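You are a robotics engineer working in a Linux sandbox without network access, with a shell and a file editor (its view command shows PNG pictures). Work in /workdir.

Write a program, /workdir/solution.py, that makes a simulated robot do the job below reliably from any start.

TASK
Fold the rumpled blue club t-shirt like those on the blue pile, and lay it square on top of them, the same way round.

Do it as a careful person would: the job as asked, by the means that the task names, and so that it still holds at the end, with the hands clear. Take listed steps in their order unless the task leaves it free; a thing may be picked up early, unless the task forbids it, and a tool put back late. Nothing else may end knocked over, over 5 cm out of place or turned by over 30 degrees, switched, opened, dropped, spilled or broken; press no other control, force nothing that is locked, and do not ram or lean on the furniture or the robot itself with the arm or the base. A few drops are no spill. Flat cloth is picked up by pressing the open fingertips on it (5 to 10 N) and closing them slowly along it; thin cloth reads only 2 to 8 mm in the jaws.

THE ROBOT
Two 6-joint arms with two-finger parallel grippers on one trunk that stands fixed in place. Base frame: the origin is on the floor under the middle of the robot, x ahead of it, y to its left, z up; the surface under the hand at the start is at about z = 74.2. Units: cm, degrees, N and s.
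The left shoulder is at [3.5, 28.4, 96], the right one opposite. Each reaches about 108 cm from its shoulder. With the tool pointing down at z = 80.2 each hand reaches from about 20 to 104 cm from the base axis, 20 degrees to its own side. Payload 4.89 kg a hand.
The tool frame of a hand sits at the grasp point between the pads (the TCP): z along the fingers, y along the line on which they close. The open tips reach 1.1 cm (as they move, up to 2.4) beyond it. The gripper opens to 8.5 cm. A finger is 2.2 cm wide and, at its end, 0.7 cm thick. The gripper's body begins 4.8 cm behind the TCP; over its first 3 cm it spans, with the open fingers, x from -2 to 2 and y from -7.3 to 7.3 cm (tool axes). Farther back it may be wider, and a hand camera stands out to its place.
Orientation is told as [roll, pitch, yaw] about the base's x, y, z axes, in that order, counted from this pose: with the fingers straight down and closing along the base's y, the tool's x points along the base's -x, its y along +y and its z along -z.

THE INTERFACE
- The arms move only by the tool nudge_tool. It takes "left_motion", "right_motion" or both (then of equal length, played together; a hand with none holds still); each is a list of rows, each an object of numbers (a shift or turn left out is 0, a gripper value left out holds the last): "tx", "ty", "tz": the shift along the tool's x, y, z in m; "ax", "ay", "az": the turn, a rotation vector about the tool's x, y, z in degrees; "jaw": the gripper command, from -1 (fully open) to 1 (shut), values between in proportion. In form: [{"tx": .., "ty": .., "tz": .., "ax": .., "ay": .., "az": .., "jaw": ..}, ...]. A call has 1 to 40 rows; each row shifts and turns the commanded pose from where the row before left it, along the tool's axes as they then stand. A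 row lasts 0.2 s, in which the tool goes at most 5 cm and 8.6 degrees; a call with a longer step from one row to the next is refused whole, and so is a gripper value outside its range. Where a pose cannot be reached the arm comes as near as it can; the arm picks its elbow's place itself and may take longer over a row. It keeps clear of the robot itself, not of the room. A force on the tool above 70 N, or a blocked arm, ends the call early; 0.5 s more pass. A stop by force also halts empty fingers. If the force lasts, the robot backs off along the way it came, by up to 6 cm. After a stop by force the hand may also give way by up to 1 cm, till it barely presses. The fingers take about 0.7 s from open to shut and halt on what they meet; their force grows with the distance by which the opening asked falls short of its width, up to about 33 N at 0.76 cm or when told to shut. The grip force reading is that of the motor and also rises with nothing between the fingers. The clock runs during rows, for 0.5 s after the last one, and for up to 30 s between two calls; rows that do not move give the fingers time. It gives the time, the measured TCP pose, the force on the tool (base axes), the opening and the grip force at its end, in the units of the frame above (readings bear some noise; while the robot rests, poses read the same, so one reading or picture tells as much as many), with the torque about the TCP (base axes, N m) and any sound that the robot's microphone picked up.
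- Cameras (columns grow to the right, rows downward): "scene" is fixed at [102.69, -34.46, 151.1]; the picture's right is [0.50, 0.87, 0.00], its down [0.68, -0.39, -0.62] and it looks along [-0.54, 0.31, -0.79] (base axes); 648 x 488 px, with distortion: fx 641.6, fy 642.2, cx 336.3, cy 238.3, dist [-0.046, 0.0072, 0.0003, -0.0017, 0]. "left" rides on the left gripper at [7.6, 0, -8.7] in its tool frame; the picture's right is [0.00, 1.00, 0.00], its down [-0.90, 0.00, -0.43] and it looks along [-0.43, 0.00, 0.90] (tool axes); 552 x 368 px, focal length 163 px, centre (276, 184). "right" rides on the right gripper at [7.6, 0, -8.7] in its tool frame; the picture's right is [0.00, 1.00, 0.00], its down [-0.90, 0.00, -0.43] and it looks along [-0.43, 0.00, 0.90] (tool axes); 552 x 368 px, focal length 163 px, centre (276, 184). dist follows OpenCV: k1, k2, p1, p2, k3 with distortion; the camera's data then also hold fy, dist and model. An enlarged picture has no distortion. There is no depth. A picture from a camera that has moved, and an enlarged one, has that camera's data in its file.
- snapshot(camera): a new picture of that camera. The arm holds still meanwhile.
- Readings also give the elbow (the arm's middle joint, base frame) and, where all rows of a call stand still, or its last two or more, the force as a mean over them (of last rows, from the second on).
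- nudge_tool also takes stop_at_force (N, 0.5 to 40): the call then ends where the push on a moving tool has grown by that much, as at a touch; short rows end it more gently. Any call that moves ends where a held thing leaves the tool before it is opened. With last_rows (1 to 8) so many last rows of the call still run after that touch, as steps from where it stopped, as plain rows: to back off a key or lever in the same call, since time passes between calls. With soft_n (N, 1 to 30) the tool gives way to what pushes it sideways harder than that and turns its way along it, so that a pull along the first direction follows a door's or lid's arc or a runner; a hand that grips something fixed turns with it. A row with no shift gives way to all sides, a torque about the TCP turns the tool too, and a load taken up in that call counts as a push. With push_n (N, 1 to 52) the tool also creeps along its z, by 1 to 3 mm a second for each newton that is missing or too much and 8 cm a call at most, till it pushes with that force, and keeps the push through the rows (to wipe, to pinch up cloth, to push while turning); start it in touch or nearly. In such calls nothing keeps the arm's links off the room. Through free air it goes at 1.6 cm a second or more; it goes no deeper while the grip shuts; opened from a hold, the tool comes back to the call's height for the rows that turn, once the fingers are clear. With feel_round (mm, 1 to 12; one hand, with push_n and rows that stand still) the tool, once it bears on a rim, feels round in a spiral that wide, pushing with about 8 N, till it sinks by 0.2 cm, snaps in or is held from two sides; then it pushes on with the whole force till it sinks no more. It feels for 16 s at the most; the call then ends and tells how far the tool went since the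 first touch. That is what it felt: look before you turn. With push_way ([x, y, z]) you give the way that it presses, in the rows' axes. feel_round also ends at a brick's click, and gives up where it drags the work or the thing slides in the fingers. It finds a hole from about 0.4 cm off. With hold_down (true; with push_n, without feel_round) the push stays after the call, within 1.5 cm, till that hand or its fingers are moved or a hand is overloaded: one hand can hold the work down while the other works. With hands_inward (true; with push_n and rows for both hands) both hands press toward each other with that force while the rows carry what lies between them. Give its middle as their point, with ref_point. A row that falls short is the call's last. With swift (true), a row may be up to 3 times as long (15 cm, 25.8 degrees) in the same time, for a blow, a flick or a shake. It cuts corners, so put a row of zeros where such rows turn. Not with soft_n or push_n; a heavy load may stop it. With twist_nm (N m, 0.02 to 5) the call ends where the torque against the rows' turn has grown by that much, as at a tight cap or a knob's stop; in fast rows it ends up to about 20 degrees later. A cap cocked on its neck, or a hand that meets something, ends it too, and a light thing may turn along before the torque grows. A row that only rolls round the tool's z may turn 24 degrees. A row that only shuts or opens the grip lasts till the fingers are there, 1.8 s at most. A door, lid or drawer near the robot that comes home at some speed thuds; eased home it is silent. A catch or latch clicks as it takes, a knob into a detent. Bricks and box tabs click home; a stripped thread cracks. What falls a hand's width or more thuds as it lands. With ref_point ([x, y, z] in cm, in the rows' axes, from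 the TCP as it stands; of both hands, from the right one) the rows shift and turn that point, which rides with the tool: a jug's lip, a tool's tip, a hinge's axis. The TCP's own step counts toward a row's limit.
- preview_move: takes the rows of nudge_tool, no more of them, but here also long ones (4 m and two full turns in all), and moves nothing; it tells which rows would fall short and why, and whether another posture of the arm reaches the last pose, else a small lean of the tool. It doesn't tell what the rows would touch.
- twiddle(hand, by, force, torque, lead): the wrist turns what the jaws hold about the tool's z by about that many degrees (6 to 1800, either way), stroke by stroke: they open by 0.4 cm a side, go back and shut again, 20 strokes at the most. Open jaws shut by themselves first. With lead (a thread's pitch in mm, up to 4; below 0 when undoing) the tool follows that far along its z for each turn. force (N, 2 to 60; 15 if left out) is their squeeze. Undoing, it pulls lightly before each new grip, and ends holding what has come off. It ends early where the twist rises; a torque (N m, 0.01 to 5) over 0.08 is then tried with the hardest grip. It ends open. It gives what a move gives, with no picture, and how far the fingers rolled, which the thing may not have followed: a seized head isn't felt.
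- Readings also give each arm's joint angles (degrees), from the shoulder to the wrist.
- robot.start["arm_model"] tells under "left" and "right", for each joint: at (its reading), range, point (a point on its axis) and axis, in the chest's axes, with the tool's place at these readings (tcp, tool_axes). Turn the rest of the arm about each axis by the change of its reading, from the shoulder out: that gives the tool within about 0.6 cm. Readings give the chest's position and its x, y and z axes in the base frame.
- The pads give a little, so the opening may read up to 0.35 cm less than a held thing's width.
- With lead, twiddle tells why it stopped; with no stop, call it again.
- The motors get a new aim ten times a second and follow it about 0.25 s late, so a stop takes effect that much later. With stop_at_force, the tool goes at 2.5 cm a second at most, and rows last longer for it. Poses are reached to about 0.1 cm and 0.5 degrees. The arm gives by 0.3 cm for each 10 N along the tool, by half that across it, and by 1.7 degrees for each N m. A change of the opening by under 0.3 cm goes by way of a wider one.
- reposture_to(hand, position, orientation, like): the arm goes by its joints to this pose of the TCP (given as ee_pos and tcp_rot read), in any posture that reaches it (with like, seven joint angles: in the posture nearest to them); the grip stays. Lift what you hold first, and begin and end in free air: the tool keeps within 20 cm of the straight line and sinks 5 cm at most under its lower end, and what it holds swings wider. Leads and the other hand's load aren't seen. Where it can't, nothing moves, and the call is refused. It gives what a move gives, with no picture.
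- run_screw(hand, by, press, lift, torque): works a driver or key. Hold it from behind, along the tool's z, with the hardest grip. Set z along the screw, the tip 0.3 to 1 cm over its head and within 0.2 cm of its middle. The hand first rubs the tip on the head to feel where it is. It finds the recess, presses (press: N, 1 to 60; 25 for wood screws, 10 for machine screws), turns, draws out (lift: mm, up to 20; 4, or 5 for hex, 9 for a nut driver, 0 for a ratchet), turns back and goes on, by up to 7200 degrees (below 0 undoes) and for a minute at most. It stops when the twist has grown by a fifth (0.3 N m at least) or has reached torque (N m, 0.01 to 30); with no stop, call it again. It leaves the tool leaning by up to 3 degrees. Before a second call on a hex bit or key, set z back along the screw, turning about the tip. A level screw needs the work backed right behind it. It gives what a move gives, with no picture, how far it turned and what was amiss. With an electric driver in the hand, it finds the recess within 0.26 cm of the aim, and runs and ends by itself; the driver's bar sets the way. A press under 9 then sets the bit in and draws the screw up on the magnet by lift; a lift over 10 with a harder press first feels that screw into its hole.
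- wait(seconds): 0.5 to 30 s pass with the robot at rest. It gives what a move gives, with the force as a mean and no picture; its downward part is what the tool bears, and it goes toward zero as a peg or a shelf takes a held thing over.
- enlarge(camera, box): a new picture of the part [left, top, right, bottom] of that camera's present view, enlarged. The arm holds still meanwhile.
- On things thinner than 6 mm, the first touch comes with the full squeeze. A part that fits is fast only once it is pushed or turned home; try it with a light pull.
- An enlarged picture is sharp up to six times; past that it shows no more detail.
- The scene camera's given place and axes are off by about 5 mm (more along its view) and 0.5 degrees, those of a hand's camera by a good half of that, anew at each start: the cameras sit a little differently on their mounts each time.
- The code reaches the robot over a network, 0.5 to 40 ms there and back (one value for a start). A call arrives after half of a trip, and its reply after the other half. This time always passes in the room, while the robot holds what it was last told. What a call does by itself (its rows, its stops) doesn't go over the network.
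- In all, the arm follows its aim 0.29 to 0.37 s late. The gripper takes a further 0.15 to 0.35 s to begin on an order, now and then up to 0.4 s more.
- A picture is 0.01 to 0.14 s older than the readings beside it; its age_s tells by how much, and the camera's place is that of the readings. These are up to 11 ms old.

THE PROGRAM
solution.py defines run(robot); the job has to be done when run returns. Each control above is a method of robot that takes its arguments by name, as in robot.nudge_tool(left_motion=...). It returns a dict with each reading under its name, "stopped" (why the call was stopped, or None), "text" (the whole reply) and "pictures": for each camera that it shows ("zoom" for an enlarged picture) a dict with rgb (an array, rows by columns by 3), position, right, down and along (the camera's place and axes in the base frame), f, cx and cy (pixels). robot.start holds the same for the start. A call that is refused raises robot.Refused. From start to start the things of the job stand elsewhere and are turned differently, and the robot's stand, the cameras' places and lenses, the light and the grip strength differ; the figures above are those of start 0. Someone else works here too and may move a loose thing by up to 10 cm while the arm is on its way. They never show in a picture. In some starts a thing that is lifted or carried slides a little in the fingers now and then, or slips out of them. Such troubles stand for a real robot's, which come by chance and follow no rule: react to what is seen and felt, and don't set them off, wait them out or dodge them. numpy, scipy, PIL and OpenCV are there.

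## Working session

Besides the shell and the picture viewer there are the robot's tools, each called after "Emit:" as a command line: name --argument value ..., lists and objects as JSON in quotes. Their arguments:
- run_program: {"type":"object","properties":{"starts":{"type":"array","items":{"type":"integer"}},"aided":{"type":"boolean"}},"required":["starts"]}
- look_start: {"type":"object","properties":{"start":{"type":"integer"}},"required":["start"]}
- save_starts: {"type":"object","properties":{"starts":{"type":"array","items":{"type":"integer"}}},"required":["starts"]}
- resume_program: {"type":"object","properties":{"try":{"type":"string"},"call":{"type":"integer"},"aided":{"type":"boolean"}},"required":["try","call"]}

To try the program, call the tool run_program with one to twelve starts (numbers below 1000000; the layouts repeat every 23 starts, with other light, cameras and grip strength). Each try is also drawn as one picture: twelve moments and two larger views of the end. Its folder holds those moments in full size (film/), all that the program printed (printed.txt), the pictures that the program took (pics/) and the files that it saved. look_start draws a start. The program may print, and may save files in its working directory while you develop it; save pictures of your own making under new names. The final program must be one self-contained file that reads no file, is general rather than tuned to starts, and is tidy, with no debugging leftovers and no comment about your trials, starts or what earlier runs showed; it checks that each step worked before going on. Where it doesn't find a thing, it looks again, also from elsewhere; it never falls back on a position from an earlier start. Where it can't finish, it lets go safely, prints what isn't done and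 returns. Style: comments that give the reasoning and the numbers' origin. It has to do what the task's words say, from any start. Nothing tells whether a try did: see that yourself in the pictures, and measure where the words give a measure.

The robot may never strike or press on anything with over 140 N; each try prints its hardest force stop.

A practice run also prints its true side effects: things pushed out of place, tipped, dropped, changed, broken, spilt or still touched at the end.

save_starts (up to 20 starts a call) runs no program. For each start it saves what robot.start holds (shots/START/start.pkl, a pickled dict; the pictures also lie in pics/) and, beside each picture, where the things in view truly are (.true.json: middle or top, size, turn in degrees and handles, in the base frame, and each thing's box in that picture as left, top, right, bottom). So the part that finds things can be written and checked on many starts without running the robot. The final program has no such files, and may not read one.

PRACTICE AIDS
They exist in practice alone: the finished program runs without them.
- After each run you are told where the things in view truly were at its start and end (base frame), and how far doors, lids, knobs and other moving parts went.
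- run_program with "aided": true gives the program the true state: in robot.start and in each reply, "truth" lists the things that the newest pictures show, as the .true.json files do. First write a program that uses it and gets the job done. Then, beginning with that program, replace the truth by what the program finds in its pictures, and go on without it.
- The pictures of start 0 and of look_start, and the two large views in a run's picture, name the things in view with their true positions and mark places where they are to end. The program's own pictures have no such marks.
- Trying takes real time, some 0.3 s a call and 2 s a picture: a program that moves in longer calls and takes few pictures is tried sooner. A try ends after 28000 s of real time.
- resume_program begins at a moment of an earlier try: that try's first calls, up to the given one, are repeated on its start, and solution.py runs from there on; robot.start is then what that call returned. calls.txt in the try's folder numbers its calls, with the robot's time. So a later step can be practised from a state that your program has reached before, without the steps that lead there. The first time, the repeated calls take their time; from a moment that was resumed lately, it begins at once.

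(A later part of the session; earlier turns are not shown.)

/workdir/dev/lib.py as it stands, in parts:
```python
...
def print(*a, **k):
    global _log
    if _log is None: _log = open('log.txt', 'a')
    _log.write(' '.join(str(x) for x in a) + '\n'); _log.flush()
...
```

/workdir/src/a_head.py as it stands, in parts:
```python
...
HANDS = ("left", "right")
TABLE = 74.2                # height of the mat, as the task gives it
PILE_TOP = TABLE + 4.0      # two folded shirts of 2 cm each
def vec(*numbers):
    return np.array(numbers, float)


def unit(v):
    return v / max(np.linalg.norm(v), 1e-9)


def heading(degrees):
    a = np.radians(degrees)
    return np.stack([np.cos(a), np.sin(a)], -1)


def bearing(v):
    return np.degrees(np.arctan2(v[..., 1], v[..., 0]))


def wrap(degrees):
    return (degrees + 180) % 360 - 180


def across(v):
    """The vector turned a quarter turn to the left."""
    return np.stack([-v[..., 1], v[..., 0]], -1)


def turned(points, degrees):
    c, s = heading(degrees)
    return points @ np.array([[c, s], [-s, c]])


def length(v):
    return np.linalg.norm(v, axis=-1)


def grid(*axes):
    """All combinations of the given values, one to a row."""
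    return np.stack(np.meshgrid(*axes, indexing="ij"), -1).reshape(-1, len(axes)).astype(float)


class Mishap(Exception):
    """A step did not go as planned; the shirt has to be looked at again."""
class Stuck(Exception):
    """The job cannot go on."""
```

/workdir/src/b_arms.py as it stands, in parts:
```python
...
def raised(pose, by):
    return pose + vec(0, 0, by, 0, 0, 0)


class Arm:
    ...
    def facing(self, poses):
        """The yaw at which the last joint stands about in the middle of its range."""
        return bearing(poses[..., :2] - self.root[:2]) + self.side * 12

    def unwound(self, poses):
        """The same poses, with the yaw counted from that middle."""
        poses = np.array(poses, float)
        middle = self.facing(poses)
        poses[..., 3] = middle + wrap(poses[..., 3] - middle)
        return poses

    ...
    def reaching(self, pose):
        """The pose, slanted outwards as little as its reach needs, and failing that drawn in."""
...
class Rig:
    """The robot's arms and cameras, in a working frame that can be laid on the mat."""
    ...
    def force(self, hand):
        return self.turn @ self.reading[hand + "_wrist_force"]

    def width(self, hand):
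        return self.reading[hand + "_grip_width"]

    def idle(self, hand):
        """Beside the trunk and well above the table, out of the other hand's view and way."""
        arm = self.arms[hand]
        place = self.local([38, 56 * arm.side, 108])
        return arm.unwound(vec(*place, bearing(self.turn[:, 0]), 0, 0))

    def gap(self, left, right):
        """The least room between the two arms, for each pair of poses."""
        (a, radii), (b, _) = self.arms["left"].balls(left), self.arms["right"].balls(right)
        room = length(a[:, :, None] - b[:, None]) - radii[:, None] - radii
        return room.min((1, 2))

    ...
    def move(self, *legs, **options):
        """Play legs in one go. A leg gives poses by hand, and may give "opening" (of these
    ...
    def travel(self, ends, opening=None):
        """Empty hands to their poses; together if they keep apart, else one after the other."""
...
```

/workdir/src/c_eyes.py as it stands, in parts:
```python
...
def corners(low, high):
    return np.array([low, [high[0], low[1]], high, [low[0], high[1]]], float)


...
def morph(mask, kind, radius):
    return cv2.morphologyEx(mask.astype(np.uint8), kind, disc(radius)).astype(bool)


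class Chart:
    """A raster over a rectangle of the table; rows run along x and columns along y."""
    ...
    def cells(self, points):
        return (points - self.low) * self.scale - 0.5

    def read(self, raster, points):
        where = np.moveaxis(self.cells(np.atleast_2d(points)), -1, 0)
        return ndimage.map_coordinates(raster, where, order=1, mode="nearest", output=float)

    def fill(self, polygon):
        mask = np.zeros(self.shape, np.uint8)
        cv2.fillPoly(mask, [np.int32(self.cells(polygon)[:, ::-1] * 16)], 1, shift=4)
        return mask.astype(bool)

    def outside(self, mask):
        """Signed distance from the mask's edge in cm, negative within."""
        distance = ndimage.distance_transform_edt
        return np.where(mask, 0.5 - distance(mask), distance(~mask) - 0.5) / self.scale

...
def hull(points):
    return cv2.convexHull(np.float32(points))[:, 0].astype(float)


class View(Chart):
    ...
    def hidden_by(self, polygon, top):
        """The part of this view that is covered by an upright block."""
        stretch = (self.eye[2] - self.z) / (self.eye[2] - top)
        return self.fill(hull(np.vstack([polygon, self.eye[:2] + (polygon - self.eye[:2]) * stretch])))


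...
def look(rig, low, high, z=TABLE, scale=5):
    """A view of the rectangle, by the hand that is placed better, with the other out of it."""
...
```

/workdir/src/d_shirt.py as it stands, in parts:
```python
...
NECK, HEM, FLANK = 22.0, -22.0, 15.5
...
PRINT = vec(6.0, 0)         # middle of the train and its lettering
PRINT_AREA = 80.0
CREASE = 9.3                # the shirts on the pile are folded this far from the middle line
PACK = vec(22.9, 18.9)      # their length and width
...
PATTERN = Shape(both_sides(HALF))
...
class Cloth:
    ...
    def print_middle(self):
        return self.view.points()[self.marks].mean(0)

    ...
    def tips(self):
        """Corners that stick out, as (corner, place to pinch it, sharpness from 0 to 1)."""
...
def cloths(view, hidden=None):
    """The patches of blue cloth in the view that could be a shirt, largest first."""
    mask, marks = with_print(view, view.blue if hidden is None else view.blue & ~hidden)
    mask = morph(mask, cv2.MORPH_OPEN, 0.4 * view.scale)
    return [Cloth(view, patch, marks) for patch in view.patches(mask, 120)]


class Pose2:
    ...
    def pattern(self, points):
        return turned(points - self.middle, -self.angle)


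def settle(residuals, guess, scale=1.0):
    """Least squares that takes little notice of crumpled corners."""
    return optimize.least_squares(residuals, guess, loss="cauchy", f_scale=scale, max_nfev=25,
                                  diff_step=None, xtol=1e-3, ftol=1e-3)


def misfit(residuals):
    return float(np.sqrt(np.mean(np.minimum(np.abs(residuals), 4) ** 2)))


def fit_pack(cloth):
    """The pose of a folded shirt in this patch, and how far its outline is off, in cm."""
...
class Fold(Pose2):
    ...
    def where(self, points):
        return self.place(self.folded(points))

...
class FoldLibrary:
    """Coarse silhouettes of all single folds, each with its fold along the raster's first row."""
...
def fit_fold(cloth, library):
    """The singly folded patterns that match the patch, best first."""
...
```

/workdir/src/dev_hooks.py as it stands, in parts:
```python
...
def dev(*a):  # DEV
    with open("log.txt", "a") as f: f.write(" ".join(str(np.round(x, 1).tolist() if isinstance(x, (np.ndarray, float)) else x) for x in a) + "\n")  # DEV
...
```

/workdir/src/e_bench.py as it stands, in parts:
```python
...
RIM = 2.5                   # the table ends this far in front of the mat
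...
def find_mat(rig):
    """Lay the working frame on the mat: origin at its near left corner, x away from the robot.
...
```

View /workdir/dev/m.png

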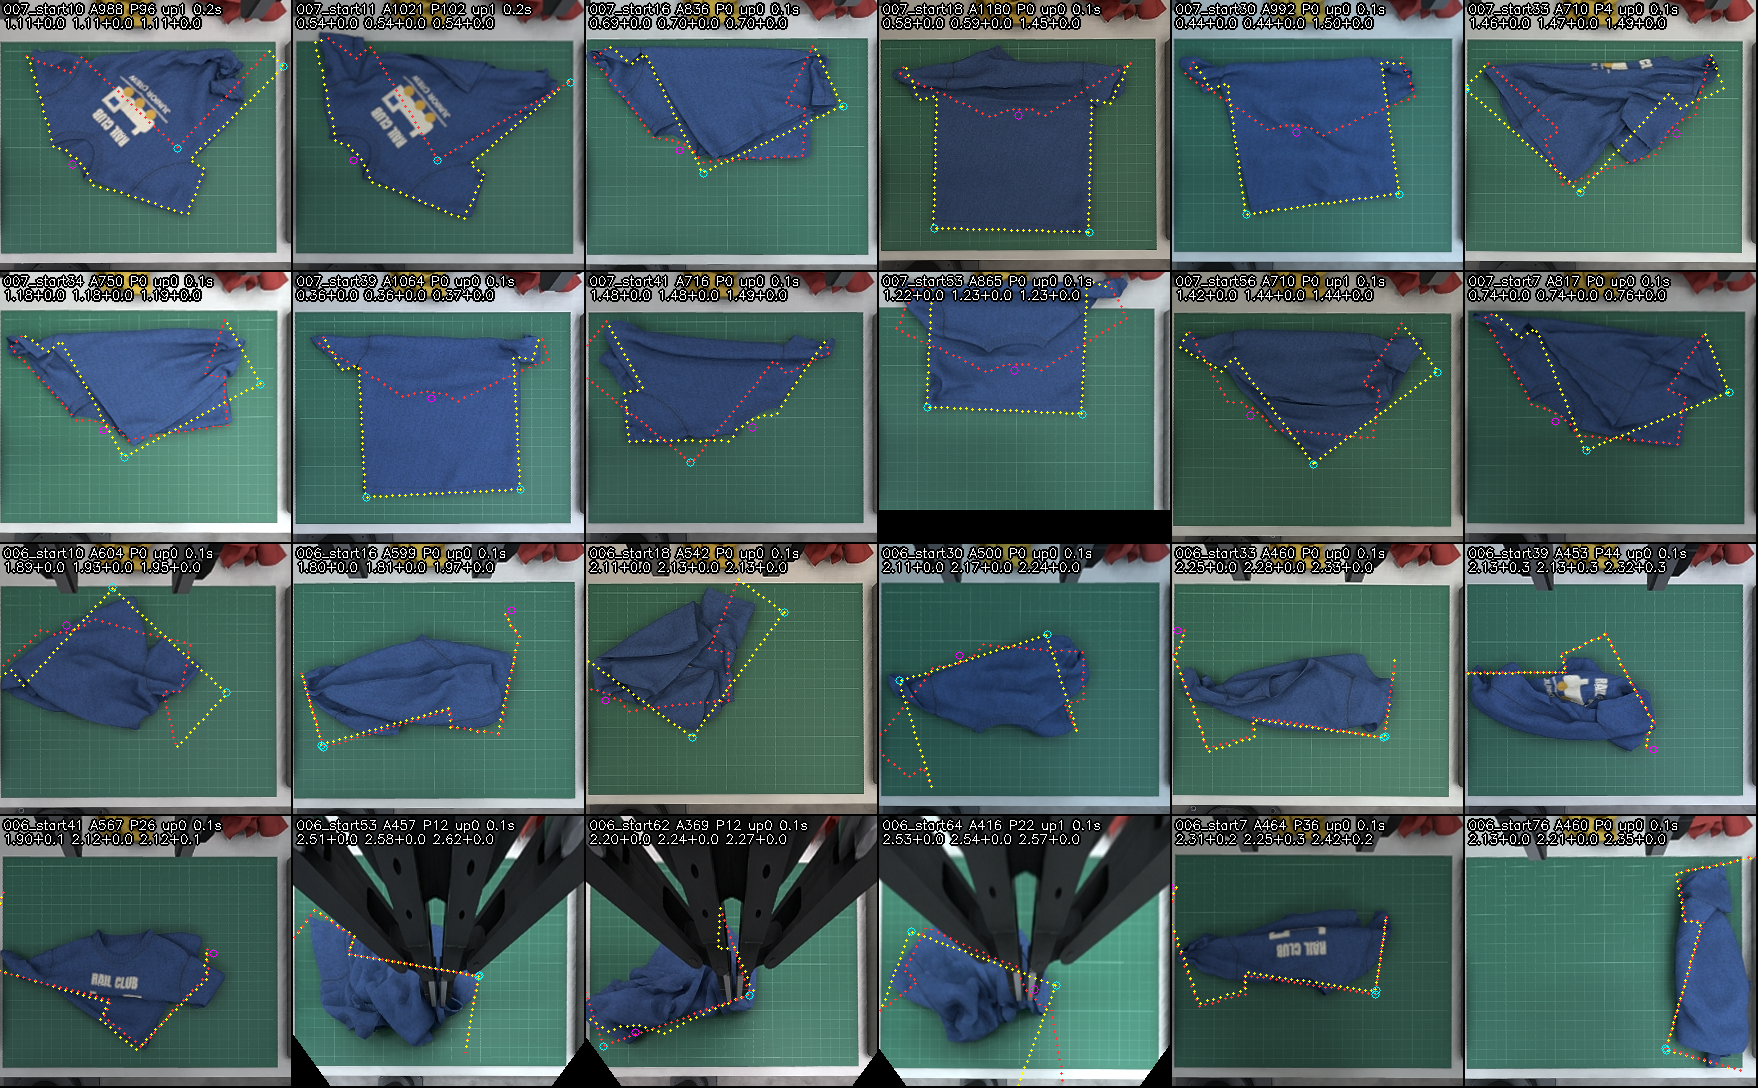

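```bash
cd /workdir/src; sed -i 's/^PRINT_AREA = 80.0/PRINT_AREA = 98.0/; s/max_nfev=25,$/max_nfev=25,/; s/diff_step=None, xtol/xtol/' d_shirt.py
cat >> d_shirt.py <<'E'


class Spread(Pose2):
    """The shirt face up, with either side open or tucked under. `creases` gives, for each
    tucked side (1 or -1), the crease's distance from the middle line at collar and hem."""

    def __init__(self, p, sides):
        super().__init__(p[0], p[1:3])
        self.creases = {side: p[3 + 2 * k:5 + 2 * k] for k, side in enumerate(sides)}
        self.misfit = np.inf

    def crease(self, side, x):
        at_collar, at_hem = self.creases.get(side, (40, 40))
        return at_hem + (at_collar - at_hem) * (x - HEM) / (NECK - HEM)

    def distance(self, points):
        points = self.pattern(points)
        x, y = points.T
        return np.max([PATTERN.distance(points), y - self.crease(1, x), -y - self.crease(-1, x)], 0)

    def outline(self):
        x, y = PATTERN.edge.T
        return self.place(np.c_[x, np.clip(y, -self.crease(-1, x), self.crease(1, x))])


def fit_spread(cloth):
    """The face-up shirt that matches the patch best, or None if the whole print is not seen."""
    if not 0.75 * PRINT_AREA < cloth.print_area < 1.3 * PRINT_AREA:
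        return None
    anchor, spreads = cloth.print_middle(), []
    for sides in ((), (1,), (-1,), (1, -1)):
        def residuals(p):
            spread = Spread(p, sides)
            return np.r_[spread.distance(cloth.edge), np.maximum(cloth.distance(spread.outline()), 0),
                         np.tile(spread.place(PRINT) - anchor, 12)]

        guesses = [vec(a, *(anchor - turned(PRINT, a)), *[CREASE] * 2 * len(sides))
                   for a in range(0, 360, 6)]
        result = settle(residuals, min(guesses, key=lambda p: misfit(residuals(p))))
        spread = Spread(result.x, sides)
        spread.misfit = misfit(result.fun)
        if all(6 < crease.min() and crease.max() < FLANK - 2 for crease in spread.creases.values()):
            spreads.append(spread)
    return min(spreads, key=lambda spread: spread.misfit + 0.1 * len(spread.creases))
E
cat >> e_bench.py <<'E'


def bounds(points, margin):
    return points.min(0) - margin, points.max(0) + margin


class Bench:
    """The mat, the pile, and the free room on the table."""

    def __init__(self, rig):
        self.rig = rig
        self.far = find_mat(rig)
        self.mat = corners(vec(0, self.far[1]), vec(self.far[0], 0))
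        self.around = vec(-5, self.far[1] - 25), vec(self.far[0] + 20, 32)
        self.pile = self.find_pile(None)
        self.expected = self.around
        heap = self.find_shirt()
        self.chart = Chart(self.around[0] - 30, self.around[1] + 30, 1)
        # Free are the mat, a narrow rim round it, and the spot where the shirt lay.
        self.room = np.minimum(self.chart.outside(self.chart.fill(self.mat)) - 1.5,
                               self.chart.outside(self.chart.fill(hull(heap.edge))) - 2)
        for arm in rig.arms.values():
            arm.ground = self.ground
        self.heap = heap

    def pile_outline(self, margin):
        return self.pile.place(corners(vec(NECK - PACK[0], -PACK[1] / 2) - margin,
                                       vec(NECK, PACK[1] / 2) + margin))

    def off_pile(self, points):
        inside = self.pile.pattern(points) - [NECK - PACK[0] / 2, 0]
        return np.max(np.abs(inside) - PACK / 2, -1)

    def ground(self, points):
        return np.where(self.off_pile(points) < 1.5, PILE_TOP, TABLE)

    def trespass(self, points):
        """How far these points lie outside the free room, or within a centimetre of the pile."""
        return np.maximum(np.maximum(self.chart.read(self.room, points), 1 - self.off_pile(points)), 0)

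    def find_pile(self, place):
        """The pose of the pile's top shirt, measured from right above it."""
        for _ in range(4):
            close = place is not None
            region = (place - 19, place + 19) if close else self.around
            view = look(self.rig, *region, PILE_TOP - 0.5, 6 if close else 4)
            printed = [c for c in cloths(view) if c.print_area > 0.5 * PRINT_AREA]
            fits = [fit_pack(cloth) for cloth in printed]
            if not fits:
                place = None
                continue
            pose, off = min(fits, key=lambda fit: fit[1])
            middle = pose.place([NECK - PACK[0] / 2, 0])
            dev("pile", middle, wrap(pose.angle), off)  # DEV
            if close and length(middle - place) < 4 and off < 1.6:
                return pose
            place = middle
        raise Stuck("the blue pile is not to be seen")

    def find_shirt(self):
        """The loose shirt, seen whole and from close by."""
        low, high = self.expected
        for _ in range(4):
            view = look(self.rig, low, high, TABLE + 0.5)
            found = cloths(view, view.hidden_by(self.pile_outline(1.2), PILE_TOP))
            if not found:
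                low, high = self.around
                continue
            cloth = found[0]
            framed = morph(np.pad(view.seen, 1), cv2.MORPH_ERODE, 2)[1:-1, 1:-1]
            whole = not (cloth.mask & ~framed).any()
            low, high = bounds(cloth.edge, 6 if whole else 12)
            self.expected = low, high
            if whole and view.shape[1] < 100 * view.scale:
                return cloth
        raise Stuck("the shirt is not to be seen")
E
cat > f_holds.py <<'E'
# ---------------------------------------------------------------- where to hold and to lay

CARRY_REACH = 102.0         # from the first joint's axis, with the tool slanted outwards
UPRIGHT_REACH = 89.0
LEAST_REACH = 34.0


def strain(arm, points, limit):
    """A cost for wanting the hand at these points: mild when stretched, steep when too far."""
    distance = arm.distance(points)
    beyond = np.maximum(distance - limit, 0) + np.maximum(LEAST_REACH - distance, 0)
    return beyond ** 2 + 0.08 * np.maximum(distance - (limit - 10), 0)


def pinch_strain(bench, hand, points, lines):
    """The same for a pinch across a line; the tool can then slant only along that line."""
    arm = bench.rig.arms[hand]
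    out = points - arm.root[:2]
    along = np.abs(np.sum(out * lines, -1)) / length(out)
    off_table = np.maximum(1.5 - points[..., 0], 0)
    return (strain(arm, points, UPRIGHT_REACH + 2 + 9 * along)
            + bench.trespass(points) ** 2 + 0.5 * off_table ** 2)


def pinch_poses(arm, point, line, slack):
    """Poses that pinch at the point, with their costs, best first. The jaws close across the
    line give or take `slack` degrees, and stay level so that both fingertips bear."""
    options = grid(np.arange(-slack, slack + 1, 10), [0, 180], np.arange(-40, 41, 4))
    turn, flip, lean = options.T
    yaw = bearing(line) + turn + flip
    way, slant = heading(yaw), np.radians(lean)[:, None]
    # A slanted fingertip, 2.2 cm wide, touches with its trailing edge.
    place = point + way * 0.7 * np.tanh(4 * slant)
    poses = arm.unwound(np.c_[place, TABLE + 1.1 * np.abs(np.sin(slant)), yaw, way * lean[:, None]])
    cost = (np.abs(turn) / (slack + 10) * 3 + np.abs(lean) / 10
            + np.abs(poses[:, 3] - arm.facing(poses)) / 150)
    good = arm.fits(poses) & arm.fits(raised(poses, 2))
    order = np.argsort(cost[good])
    return poses[good][order], cost[good][order]


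def choose_grips(rig, points, line, slack, ends):
    """Pinch poses for the hands, with their cost, or None. `ends` tells for each hand where
    it will set the cloth down and how far it will have turned by then."""
    choices = {}
    for hand, point in points.items():
        arm = rig.arms[hand]
        poses, cost = pinch_poses(arm, point, line, slack)
        if not len(poses):
            return None
        end, turn = ends[hand]
        poses, cost = poses[::max(1, len(poses) // 40)], cost[::max(1, len(poses) // 40)]
        leans = np.arange(0, 50, 7)[:, None] * unit(end - arm.root[:2])
        for k, pose in enumerate(poses):
            down = np.c_[np.tile(vec(*end, TABLE + 1.5, pose[3] + turn), (len(leans), 1)), leans]
            cost[k] += 0 if arm.fits(down).any() else 6
        choices[hand] = poses, cost
    if len(points) == 1:
        poses, cost = choices[hand]
        return {hand: poses[np.argmin(cost)]}, cost.min()
    (left, left_cost), (right, right_cost) = choices["left"], choices["right"]
    i, j = grid(range(len(left)), range(len(right))).astype(int).T
    cost = np.where(rig.gap(left[i], right[j]) > 2, left_cost[i] + right_cost[j], np.inf)
    k = np.argmin(cost)
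    return (dict(left=left[i[k]], right=right[j[k]]), cost[k]) if np.isfinite(cost[k]) else None


class Lay:
    """Ways to trail a hanging cloth onto the table: the place where the hands end (their
    middle, for two) and the direction in which they move. Points of the cloth are given as
    (how far behind the hands, how far to the left of that direction)."""

    def __init__(self, ends, ways):
        self.ends, self.ways = ends, ways

    @staticmethod
    def anywhere(bearings):
        options = grid(np.arange(-1, 52, 1.5), np.arange(-54, 16, 1.5), bearings)
        return Lay(options[:, :2], heading(options[:, 2]))

    def place(self, points):
        points, ways = np.atleast_2d(points), self.ways[..., None, :]
        return self.ends[..., None, :] - points[:, :1] * ways + points[:, 1:] * across(ways)

    def some(self, which):
        return Lay(self.ends[which], self.ways[which])

    def spill(self, bench, outline):
        """A cost for cloth outside the free room. A little may hang over the front edge."""
        points = self.place(outline)
        overhang = np.maximum(-RIM - points[..., 0], 0)
        points[..., 0] = np.maximum(points[..., 0], 0)
        return np.mean(4 * bench.trespass(points) ** 2 + 0.25 * overhang ** 2, -1)


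def pair_strain(bench, points):
    """The cost of pinching these pairs of points, with the hands shared out the better way."""
    line = points[:, 0] - points[:, 1]
    line /= length(line)[:, None]
    costs = [pinch_strain(bench, "left", points[:, k], line)
             + pinch_strain(bench, "right", points[:, 1 - k], line)
             + 30 * np.maximum(0.3 - sign * line[:, 1], 0) for k, sign in ((0, 1), (1, -1))]
    return np.minimum(*costs)


def plan_trail(bench, hand):
    """Where one hand trails the shirt so that both can then take it by the ends. Hung from a
    corner it forms a cone up to 50 cm long and about 22 cm wide."""
    arm = bench.rig.arms[hand]
    lays = Lay.anywhere(np.r_[30:131:10, 210:311:10])
    lays = lays.some((arm.distance(lays.ends) < CARRY_REACH) & (bench.trespass(lays.ends) == 0))
    cone = np.array([(depth, side * (2 + depth / 5)) for depth in range(0, 49, 8) for side in (-1, 1)])
    cost = (lays.spill(bench, cone) + strain(arm, lays.place([(0, 0), (46, 0)]), CARRY_REACH).sum(1)
            + 0.5 * sum(pair_strain(bench, lays.place([(1, 0), (45, side)])) for side in (-7, 7))
            + 0.5 * np.maximum(10 - lays.place([(0, 0), (46, 0)])[..., 0], 0).sum(1))
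    return lays.some(np.argmin(cost)), cost.min()


def plan_pair(bench, span, outward, outline, depth, later=()):
    """Where two hands, `span` apart, trail the shirt away from the robot or towards it.
    `outline` and the pairs of points to be pinched `later` are given as (how far below the
    hands' line, how far towards the left hand); the bulk hangs `depth` deep."""
    flip = vec(1, 1 if outward else -1)
    lays = Lay.anywhere(np.arange(-35, 36, 5) + (0 if outward else 180))
    hands = np.array([(0, span / 2), (0, -span / 2)]) * flip
    arms = [bench.rig.arms[h] for h in HANDS]
    ends = lays.place(hands)
    near = np.max([arm.distance(ends[:, k]) for k, arm in enumerate(arms)], 0) < CARRY_REACH + 1.5
    lays = lays.some(near & (bench.trespass(ends).max(1) < 1))
    ends, starts = lays.place(hands), lays.place(hands + [depth, 0])
    cost = lays.spill(bench, outline * flip) + 0.01 * np.abs(wrap(2 * bearing(lays.ways)))
    for k, arm in enumerate(arms):
        cost += strain(arm, ends[:, k], CARRY_REACH)
        cost += 0.3 * np.maximum(arm.distance(starts[:, k]) - CARRY_REACH, 0) ** 2
    for pair in later:
        cost += pair_strain(bench, lays.place(pair * flip))
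    return (lays.some(np.argmin(cost)), cost.min()) if len(cost) else (None, np.inf)


def hanging(left, right):
    """For the shirt held at these two points of the pattern: a function that gives other
    points as (how far below the hands' line, how far towards the left hand)."""
    middle, line = (left + right) / 2, unit(left - right)
    return lambda points: np.stack([np.abs((points - middle) @ across(line)),
                                    (points - middle) @ line], -1)
E
cat > g_hands.py <<'E'
# ---------------------------------------------------------------- handling cloth

PRESS = 7.0         # N on the open fingertips; the task asks for 5 to 10
HELD = 0.1          # cm: cloth reads 0.2 to 0.8 in the jaws, empty jaws read 0


class Hands:
    """Pinching, carrying, trailing and letting go."""

    def __init__(self, rig):
        self.rig = rig
        self.holding = []

    def pinch(self, grips, opening):
        """Press the open fingertips on the cloth, close them along it, and lift a little."""
        rig = self.rig
        above = {h: rig.arms[h].reaching(raised(pose, 7)) for h, pose in grips.items()}
        rig.travel({h: above.get(h, rig.idle(h)) for h in HANDS}, opening)
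        legs = lambda z, yaw=0, **more: dict(
            {h: pose + vec(0, 0, z, yaw, 0, 0) for h, pose in grips.items()}, **more)
        mode = START % 3  # DEV
        if mode == 0:  # DEV
            self.go(legs(2), legs(0.6, step=1))  # DEV
            self.holding = list(grips)  # DEV
            self.go(legs(0.6, rows=4), legs(0.6, opening=0), push_n=PRESS)  # DEV
            self.go(legs(2.5, step=1.3))  # DEV
        else:  # DEV
            self.go(legs(2, -4), legs(0.05, -4, step=1))
            # The arm gives 0.03 cm a newton.
            grips = {h: raised(pose, 0.05 + np.clip(0.03 * (rig.force(h)[2] - PRESS), -0.25, 0.6))
                     for h, pose in grips.items()}
            self.holding = list(grips)
            ramp = [legs(0, opening=0.6, rows=4)] if mode == 1 else []
            self.go(legs(0, -4), *ramp, legs(0, 0 if mode == 1 else -4, opening=0), legs(2.5, step=1.3))
        self.check()

    def go(self, *legs, **options):
        stopped = self.rig.move(*legs, **options)
        if stopped:
            raise Mishap(stopped)

    def check(self):
        empty = [h for h in self.holding if self.rig.width(h) < HELD]
        if empty:
            raise Mishap(f"nothing in the {empty[0]} hand")

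    def places(self):
        return {h: self.rig.aim[h][:2] for h in self.holding}

    def waypoint(self, places, z, yaws):
        """Poses for the holding hands. What one of them cannot reach moves both alike."""
        shift = np.zeros(2)
        for _ in range(4):
            poses = {h: self.rig.arms[h].reaching(vec(*places[h] + shift, z, yaws[h], 0, 0))
                     for h in self.holding}
            missing = [poses[h][:2] - places[h] - shift for h in self.holding]
            if max(map(length, missing)) < 0.1:
                break
            shift += sum(missing)
        return poses

    def carry(self, stations, step=4.9):
        """Through stations (middle of the hands, height, turn since now), keeping the hands'
        distance. Long stretches are divided, so that a turn goes round and not across."""
        middle = np.mean(list(self.places().values()), 0)
        spokes = {h: place - middle for h, place in self.places().items()}
        yaws = {h: self.rig.aim[h][3] for h in self.holding}
        last = vec(*middle, self.rig.aim[self.holding[0]][2], 0)
        legs = []
        for station in stations:
            station = vec(*station[0], *station[1:])
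            pieces = int(max(length(station[:3] - last[:3]) / 19, abs(station[3] - last[3]) / 17)) + 1
            for x, y, z, turn in np.linspace(last, station, pieces + 1)[1:]:
                places = {h: vec(x, y) + turned(spoke, turn) for h, spoke in spokes.items()}
                legs.append(dict(self.waypoint(places, z, {h: yaws[h] + turn for h in yaws}), step=step))
            last = station
        self.go(*legs)
        self.check()

    def span(self):
        return length(self.rig.aim["left"][:2] - self.rig.aim["right"][:2])

    def line(self):
        return unit(self.rig.aim["left"][:2] - self.rig.aim["right"][:2])

    def stretch(self, most):
        """Draw the hands apart until the cloth between them is just taut."""
        rig = self.rig

        def apart(by):
            places = {h: rig.aim[h][:2] + side * by / 2 * self.line() for h, side in zip(HANDS, (1, -1))}
            return self.waypoint(places, rig.aim["left"][2], {h: rig.aim[h][3] for h in HANDS})

        if most - self.span() > 0.5:
            stopped = rig.move(apart(most - self.span()), stop_at_force=3)
            self.check()
            if stopped:
                self.go(apart(-1.0))
        dev("span", self.span())  # DEV

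    def trail(self, lay, depth, turn=0.0, floor=TABLE):
        """Lay the hanging cloth down by going forward as fast as down, so that it neither
        piles up nor slides, and pull the last few centimetres straight. Then let go."""
        path = [(depth + 4, depth + 2), (8, 6), (0, 1.2)]
        self.carry([(lay.place([back, 0])[0], floor + height, turn) for back, height in path])
        self.release(lay.ways)

    def release(self, way):
        """Open, and brush the pinched ridge outwards while rising."""
        rig, hands = self.rig, self.holding
        away = lambda by, z: {h: rig.arms[h].reaching(rig.aim[h] + vec(*by * way, z, 0, 0, 0))
                              for h in hands}
        legs = dict(away(0, 0), opening=3.5), away(1.5, 0.5), away(1.5, 8)
        self.holding = []
        self.go(*legs)
E
cat > z_job.py <<'E'
# ---------------------------------------------------------------- the job

CUFF = vec(9.8, 20.0)       # pinch points, about 2 cm within the edges
CORNER = vec(-20.2, 13.7)
HANG = 54.0                 # the shirt's longest diagonal is 52 cm


def crease_points(side):
    return np.array([(17.6, CREASE), (HEM + 2, CREASE)]) * [1, side]


class Job:
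    def __init__(self, robot):
        self.rig = Rig(robot)
        self.hands = Hands(self.rig)
        self.library = FoldLibrary()
        self.history = []

    def run(self):
        self.bench = Bench(self.rig)
        cloth = self.bench.heap
        for _ in range(9):  # DEV
            try:
                if self.step(cloth):
                    return
            except Mishap as mishap:
                dev("MISHAP", mishap)  # DEV
                self.history.append("mishap")
                self.recover()
            cloth = self.bench.find_shirt()

    def step(self, cloth):
        """Do the most advanced thing that the shirt's present state allows."""
        spread = fit_spread(cloth)
        folds = fit_fold(cloth, self.library) if cloth.area > 620 else []
        dev_state(cloth, spread, folds)  # DEV
        if spread and spread.misfit < 1.1:
            if len(spread.creases) == 2:
                return self.stack(cloth, spread)
            if self.tuck(cloth, spread):
                return False
        known = folds[0] if folds and folds[0].misfit + folds[0].doubt < 1.55 else None
        if known and self.history[-3:] != ["flank"] * 3 and self.take_flank(cloth, known):
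            return False
        if self.history[-1:] == ["trail"] and self.take_ends(cloth):
            return False
        self.take_tip(cloth, known)
        return False

    def begin(self, name, outline):
        self.history.append(name)
        self.bench.expected = bounds(outline, 6)
        dev("STEP", name)  # DEV

    def recover(self):
        """After a mishap, set down whatever is still held."""
        rig, hands = self.rig, self.hands
        still = [h for h in hands.holding if rig.width(h) >= HELD]
        low = all(rig.aim[h][2] < TABLE + 5 for h in still)
        if len(still) == 1 and not low:
            for hand in set(hands.holding) - set(still):
                rig.travel({hand: rig.idle(hand)}, 3.5)
            hands.holding = still
            self.trail_alone(still[0])
        elif hands.holding:
            hands.release(vec(0, 0))

    def take_tip(self, cloth, known):
        """Hang the shirt from one corner, which shakes out any tangle, and trail it."""
        middle = cloth.points.mean(0)
        options = [(length(corner - middle) + 12 * sharp, point, corner - point)
                   for corner, point, sharp in cloth.tips()]
        if known:
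            for side in (1, -1):
                point, hidden = self.landmark(cloth, known, CORNER * [1, side])
                options.append((60 - 10 * hidden, point, point - middle))
        best = None
        for hand in HANDS:
            lay, cost = plan_trail(self.bench, hand)
            for worth, point, way in options:
                turn = wrap(bearing(lay.ways) - bearing(way))
                grips = choose_grips(self.rig, {hand: point}, way, 90, {hand: (lay.ends, 0)})
                if grips and point[0] > 1 - RIM:
                    score = cost + grips[1] - worth
                    if best is None or score < best[0]:
                        best = score, hand, grips[0]
        if best is None:
            raise Stuck("the shirt is out of reach")
        _, hand, grips = best
        dev("tip", hand, grips[hand], best[0])  # DEV
        self.hands.pinch(grips, 3.5)
        self.trail_alone(hand)

    def trail_alone(self, hand):
        lay, _ = plan_trail(self.bench, hand)
        self.begin("trail", lay.place(grid([0, 50], [-11, 11])))
        here, start = self.rig.aim[hand][:2], lay.place([50, 0])[0]
        # Turn so that the jaws close across the cone, as far as the wrist allows.
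        turn = (bearing(lay.ways) - self.rig.aim[hand][3] + 90) % 180 - 90
        self.hands.carry([(0.7 * here + 0.3 * start, TABLE + 38, 0), (start, TABLE + HANG, turn)])
        self.hands.trail(lay, 46)

    def take_ends(self, cloth):
        """Take the trailed shirt by its two ends and spread it between the hands."""
        pairs = [(length(a[0] - b[0]) + 4 * (a[2] + b[2]), a[1], b[1])
                 for a, b in itertools.permutations(cloth.tips(), 2) if length(a[0] - b[0]) > 28]
        outline = lambda span: np.array([(depth, side * (span / 2 + 2 - depth / 4))
                                         for depth in range(0, 31, 6) for side in (-1, 1)])
        lay, _ = plan_pair(self.bench, 47, True, outline(47), 30)
        best = None
        for worth, left, right in sorted(pairs, key=lambda pair: -pair[0])[:12]:
            grips = self.grips_for(left, right, 60, lay, 47)
            if grips and (best is None or 0.3 * grips[1] - worth < best[0]):
                best = 0.3 * grips[1] - worth, grips[0]
        if best is None:
            return False
        self.begin("ends", lay.place(outline(50)))
        self.hands.pinch(best[1], 3.0)
        self.lift_pair(lay, 32, 46)
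        self.hands.stretch(53)
        lay, _ = plan_pair(self.bench, self.hands.span(), True, outline(self.hands.span()), 30)
        self.hands.trail(lay, 33, self.turn_to(lay))
        return True

    def turn_to(self, lay, line=None):
        """How far the hands' line has to turn to lie across this lay."""
        wanted = across(lay.ways) * np.sign(lay.ways[0])
        return wrap(bearing(wanted) - bearing(self.hands.line() if line is None else line))

    def grips_for(self, left, right, slack, lay, span):
        line = unit(left - right)
        turn = self.turn_to(lay, line)
        if abs(turn) > 115 or min(left[0], right[0]) < 1 - RIM:
            return None
        spoke = turned(line, turn) * span / 2
        ends = dict(left=(lay.ends + spoke, turn), right=(lay.ends - spoke, turn))
        return choose_grips(self.rig, dict(left=left, right=right), line, slack, ends)

    def lift_pair(self, lay, depth, height):
        """Up until the shirt hangs free, and over to where the lay begins."""
        here = np.mean(list(self.hands.places().values()), 0)
        start, turn = lay.place([depth + 5, 0])[0], self.turn_to(lay)
        over = 0.5 * here + 0.5 * lay.place([depth / 2, 0])[0]
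        self.hands.carry([(over, TABLE + 0.7 * height, 0.5 * turn), (start, TABLE + height, turn)])

    def landmark(self, cloth, fold, point):
        """Where to pinch this point of the pattern, and whether another layer is in the way
        (0: no, 1: one lies beneath, 2: one lies on top or the point is not found)."""
        place = fold.where(point)
        rim = np.abs(fold.beyond(point)) < 4        # at the fold's end both layers are the same spot
        out = unit(place - fold.where(0.9 * point))
        near = cloth.near(place, 6)
        if not len(near):
            return place, 2
        clearance = fold.clearance(point)[0]
        if rim or clearance > -2.5 or cloth.distance(place)[0] > -1:
            corner = near[np.argmax(near @ out - 0.5 * np.abs((near - place) @ across(out)))]
            place = cloth.near(corner, 3.4).mean(0)
        if rim or clearance > 1:
            return place, 0
        return place, 1 if (fold.beyond(point) > 0) == fold.flap_on_top else 2

    def take_flank(self, cloth, fold):
        """Hold the shirt by the cuff and the hem corner of one side. No cloth lies beyond that
        line, so it hangs in one layer and can be laid flat, if need be the other side up."""
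        options = []
        for side, order, outward in itertools.product((1, -1), (1, -1), (True, False)):
            held = (np.array([CUFF, CORNER]) * [1, side])[::order]
            (left, left_hidden), (right, right_hidden) = (self.landmark(cloth, fold, p) for p in held)
            if max(left_hidden, right_hidden) == 2 or length(left - right) < 20:
                continue
            # Seen from above, does the body lie on the robot's side of the hands, face up?
            body_near = across(held[0] - held[1]) @ -held[0] > 0
            face_up = (body_near == fold.face_up) == outward
            hang = hanging(*held)
            later = ([crease_points(1), crease_points(-1)] if face_up
                     else [np.array([CUFF * [1, 0.8], CORNER]) * [1, -side]])
            span = length(held[0] - held[1])
            lay, cost = plan_pair(self.bench, span, outward, hang(PATTERN.edge[::5]), 32,
                                  [hang(pair) for pair in later])
            grips = lay and self.grips_for(left, right, 40, lay, span)
            dev("  flank", side, order, outward, "up", face_up, "hidden", left_hidden, right_hidden, "lay", cost, "grips", grips and grips[1])  # DEV
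            if grips and cost < 25:
                cost += grips[1] + 8 * (left_hidden + right_hidden) + (0 if face_up else 20)
                options.append((cost, grips[0], lay, lay.place(hang(PATTERN.edge) * [1, 1 if outward else -1])))
        if not options:
            return False
        _, grips, lay, outline = min(options, key=lambda option: option[0])
        dev("lay", lay.ends, bearing(lay.ways))  # DEV
        self.begin("flank", outline)
        self.hands.pinch(grips, 3.0)
        self.lift_pair(lay, 38, 44)
        self.hands.stretch(38)
        self.hands.trail(lay, 38, self.turn_to(lay))
        return True

    def crease_ends(self, cloth, spread, side):
        """The two places to pinch for this side's crease, 2 cm within the cloth's ends."""
        x = np.arange(HEM - 4, NECK + 4, 0.2)
        y = np.full_like(x, CREASE)
        if -side in spread.creases:     # parallel to the first crease, for an even width
            y = 2 * CREASE - spread.crease(-side, x)
        line = spread.place(np.c_[x, side * y])
        within = np.flatnonzero(cloth.distance(line) < 0)
        return line[[within[-1] - 10, within[0] + 10]]

    def tuck(self, cloth, spread):
        """Lift one side by its crease line until the flap hangs, and trail it back, so that
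        the flap comes to lie underneath."""
        options = []
        for side in {1, -1} - set(spread.creases):
            ends = self.crease_ends(cloth, spread, side)
            left, right = ends[np.argsort(-ends[:, 1])]
            out = turned(vec(0, side), spread.angle)
            middle, line = ends.mean(0), unit(left - right)
            moves = np.array([(0.0, 0, 0)])
            if not spread.creases:      # the first tuck may draw the shirt to a better place
                moves = grid(np.arange(0, 14, 1.0), np.arange(-6, 7, 1.5), np.arange(-12, 13, 3))
                moves = moves[np.abs(moves[:, 1]) + np.abs(moves[:, 2]) / 3 <= 0.7 * moves[:, 0]]
            lays = Lay(middle + moves[:, :1] * out + moves[:, 1:2] * line,
                       heading(bearing(out) + moves[:, 2]))
            behind = lambda points: (points - middle) @ np.c_[-out, across(out)]
            cost = 0.1 * moves[:, 0] + pair_strain(self.bench, lays.place(behind(ends)))
            if not spread.creases:
                cost += pair_strain(self.bench, lays.place(behind(spread.place(crease_points(-side)))))
                cost += lays.spill(self.bench, np.abs(behind(spread.outline()[::5])) * [1, 0]
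                                   + behind(spread.outline()[::5]) * [0, 1])
            k = np.argmin(cost)
            spokes = lays.some(k).place(behind(np.array([left, right])))
            grips = min(left[0], right[0]) > 1.5 - RIM and choose_grips(
                self.rig, dict(left=left, right=right), line, 20,
                {h: (spoke, moves[k, 2]) for h, spoke in zip(HANDS, spokes)})
            dev("  tuck", side, moves[k], cost[k], grips and grips[1])  # DEV
            if grips:
                options.append((cost[k] + grips[1], grips[0], out, lays.ends[k] - middle, moves[k, 2]))
        if not options:
            return False
        _, grips, out, shift, turn = min(options, key=lambda option: option[0])
        self.begin("tuck", np.vstack([spread.outline(), spread.outline() + shift]))
        self.hands.pinch(grips, 2.6)
        here = np.mean(list(self.hands.places().values()), 0)
        height = 13.5 if spread.creases else 16
        arc = [(4, 6), (9, 0.85 * height), (height - 1, height), (7, 9.5), (3.5, 4.5)]
        self.hands.carry([(here - back * out, TABLE + z, 0) for back, z in arc]
                         + [(here + shift - 0.8 * out, TABLE + 1.2, turn)], step=3.5)
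        self.hands.release(turned(out, turn))
        return True

    def stack(self, cloth, spread):
        """Lift the strip by its middle, which folds it in half, and trail it onto the pile."""
        bench = self.bench
        pile = bench.pile = bench.find_pile(bench.pile.place([NECK - PACK[0] / 2, 0]))
        x = NECK - PACK[0] + 0.5
        point = spread.place([x, (spread.crease(1, x) - spread.crease(-1, x)) / 2])
        turn = wrap(pile.angle - spread.angle)
        lay = Lay(pile.place([NECK - PACK[0] + 1, 0]), -heading(pile.angle))
        options = [choose_grips(self.rig, {h: point}, heading(spread.angle + 90), 0, {h: (lay.ends, turn)})
                   for h in HANDS]
        grips = min((o for o in options if o), key=lambda option: option[1])[0]
        self.begin("stack", bench.pile_outline(0))
        self.hands.pinch(grips, 3.5)
        start = lay.place([25, 0])[0]
        self.hands.carry([(point, TABLE + 29, 0), (start, PILE_TOP + 26, turn)])
        self.rig.robot.snapshot(camera="scene")  # DEV
        self.hands.trail(lay, 21, floor=PILE_TOP)
        look(self.rig, *bounds(bench.pile_outline(0), 9), PILE_TOP + 1.5, 8)
        return True


def dev_state(cloth, spread, folds):  # DEV
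    v = cloth.view; im = np.ascontiguousarray(v.rgb[::-1, ::-1, ::-1])  # DEV
    px = lambda p: np.int32(np.array(v.shape)[::-1] - 1 - v.cells(p)[:, ::-1])  # DEV
    text = f"A{cloth.area:.0f} P{cloth.print_area:.0f}"  # DEV
    if folds: text += f" fold {folds[0].misfit:.2f}+{folds[0].doubt:.1f} up{folds[0].face_up:d}"  # DEV
    if spread: text += f" spread {spread.misfit:.2f} " + " ".join(str(c.round(1)) for c in spread.creases.values())  # DEV
    if spread and spread.misfit < 1.1:  # DEV
        for q in px(spread.outline()): cv2.circle(im, tuple(q), 1, (0, 255, 0), -1)  # DEV
    elif folds:  # DEV
        for q, t in zip(px(folds[0].where(PATTERN.edge)), (folds[0].beyond(PATTERN.edge) > 0) == folds[0].flap_on_top): cv2.circle(im, tuple(q), 1, (0, 255, 255) if t else (60, 60, 255), -1)  # DEV
    cv2.putText(im, text, (3, im.shape[0] - 5), 0, .4, (0, 0, 0), 3); cv2.putText(im, text, (3, im.shape[0] - 5), 0, .4, (255, 255, 255), 1)  # DEV
    cv2.imwrite(f"s{_n[0]:02d}.png", im); dev("STATE", _n[0], text)  # DEV


def run(robot):
    job = Job(robot)
    try:
        job.run()
    except (Stuck, Mishap) as trouble:
        print("Not done:", trouble)
E
```

```text
(no output)
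```

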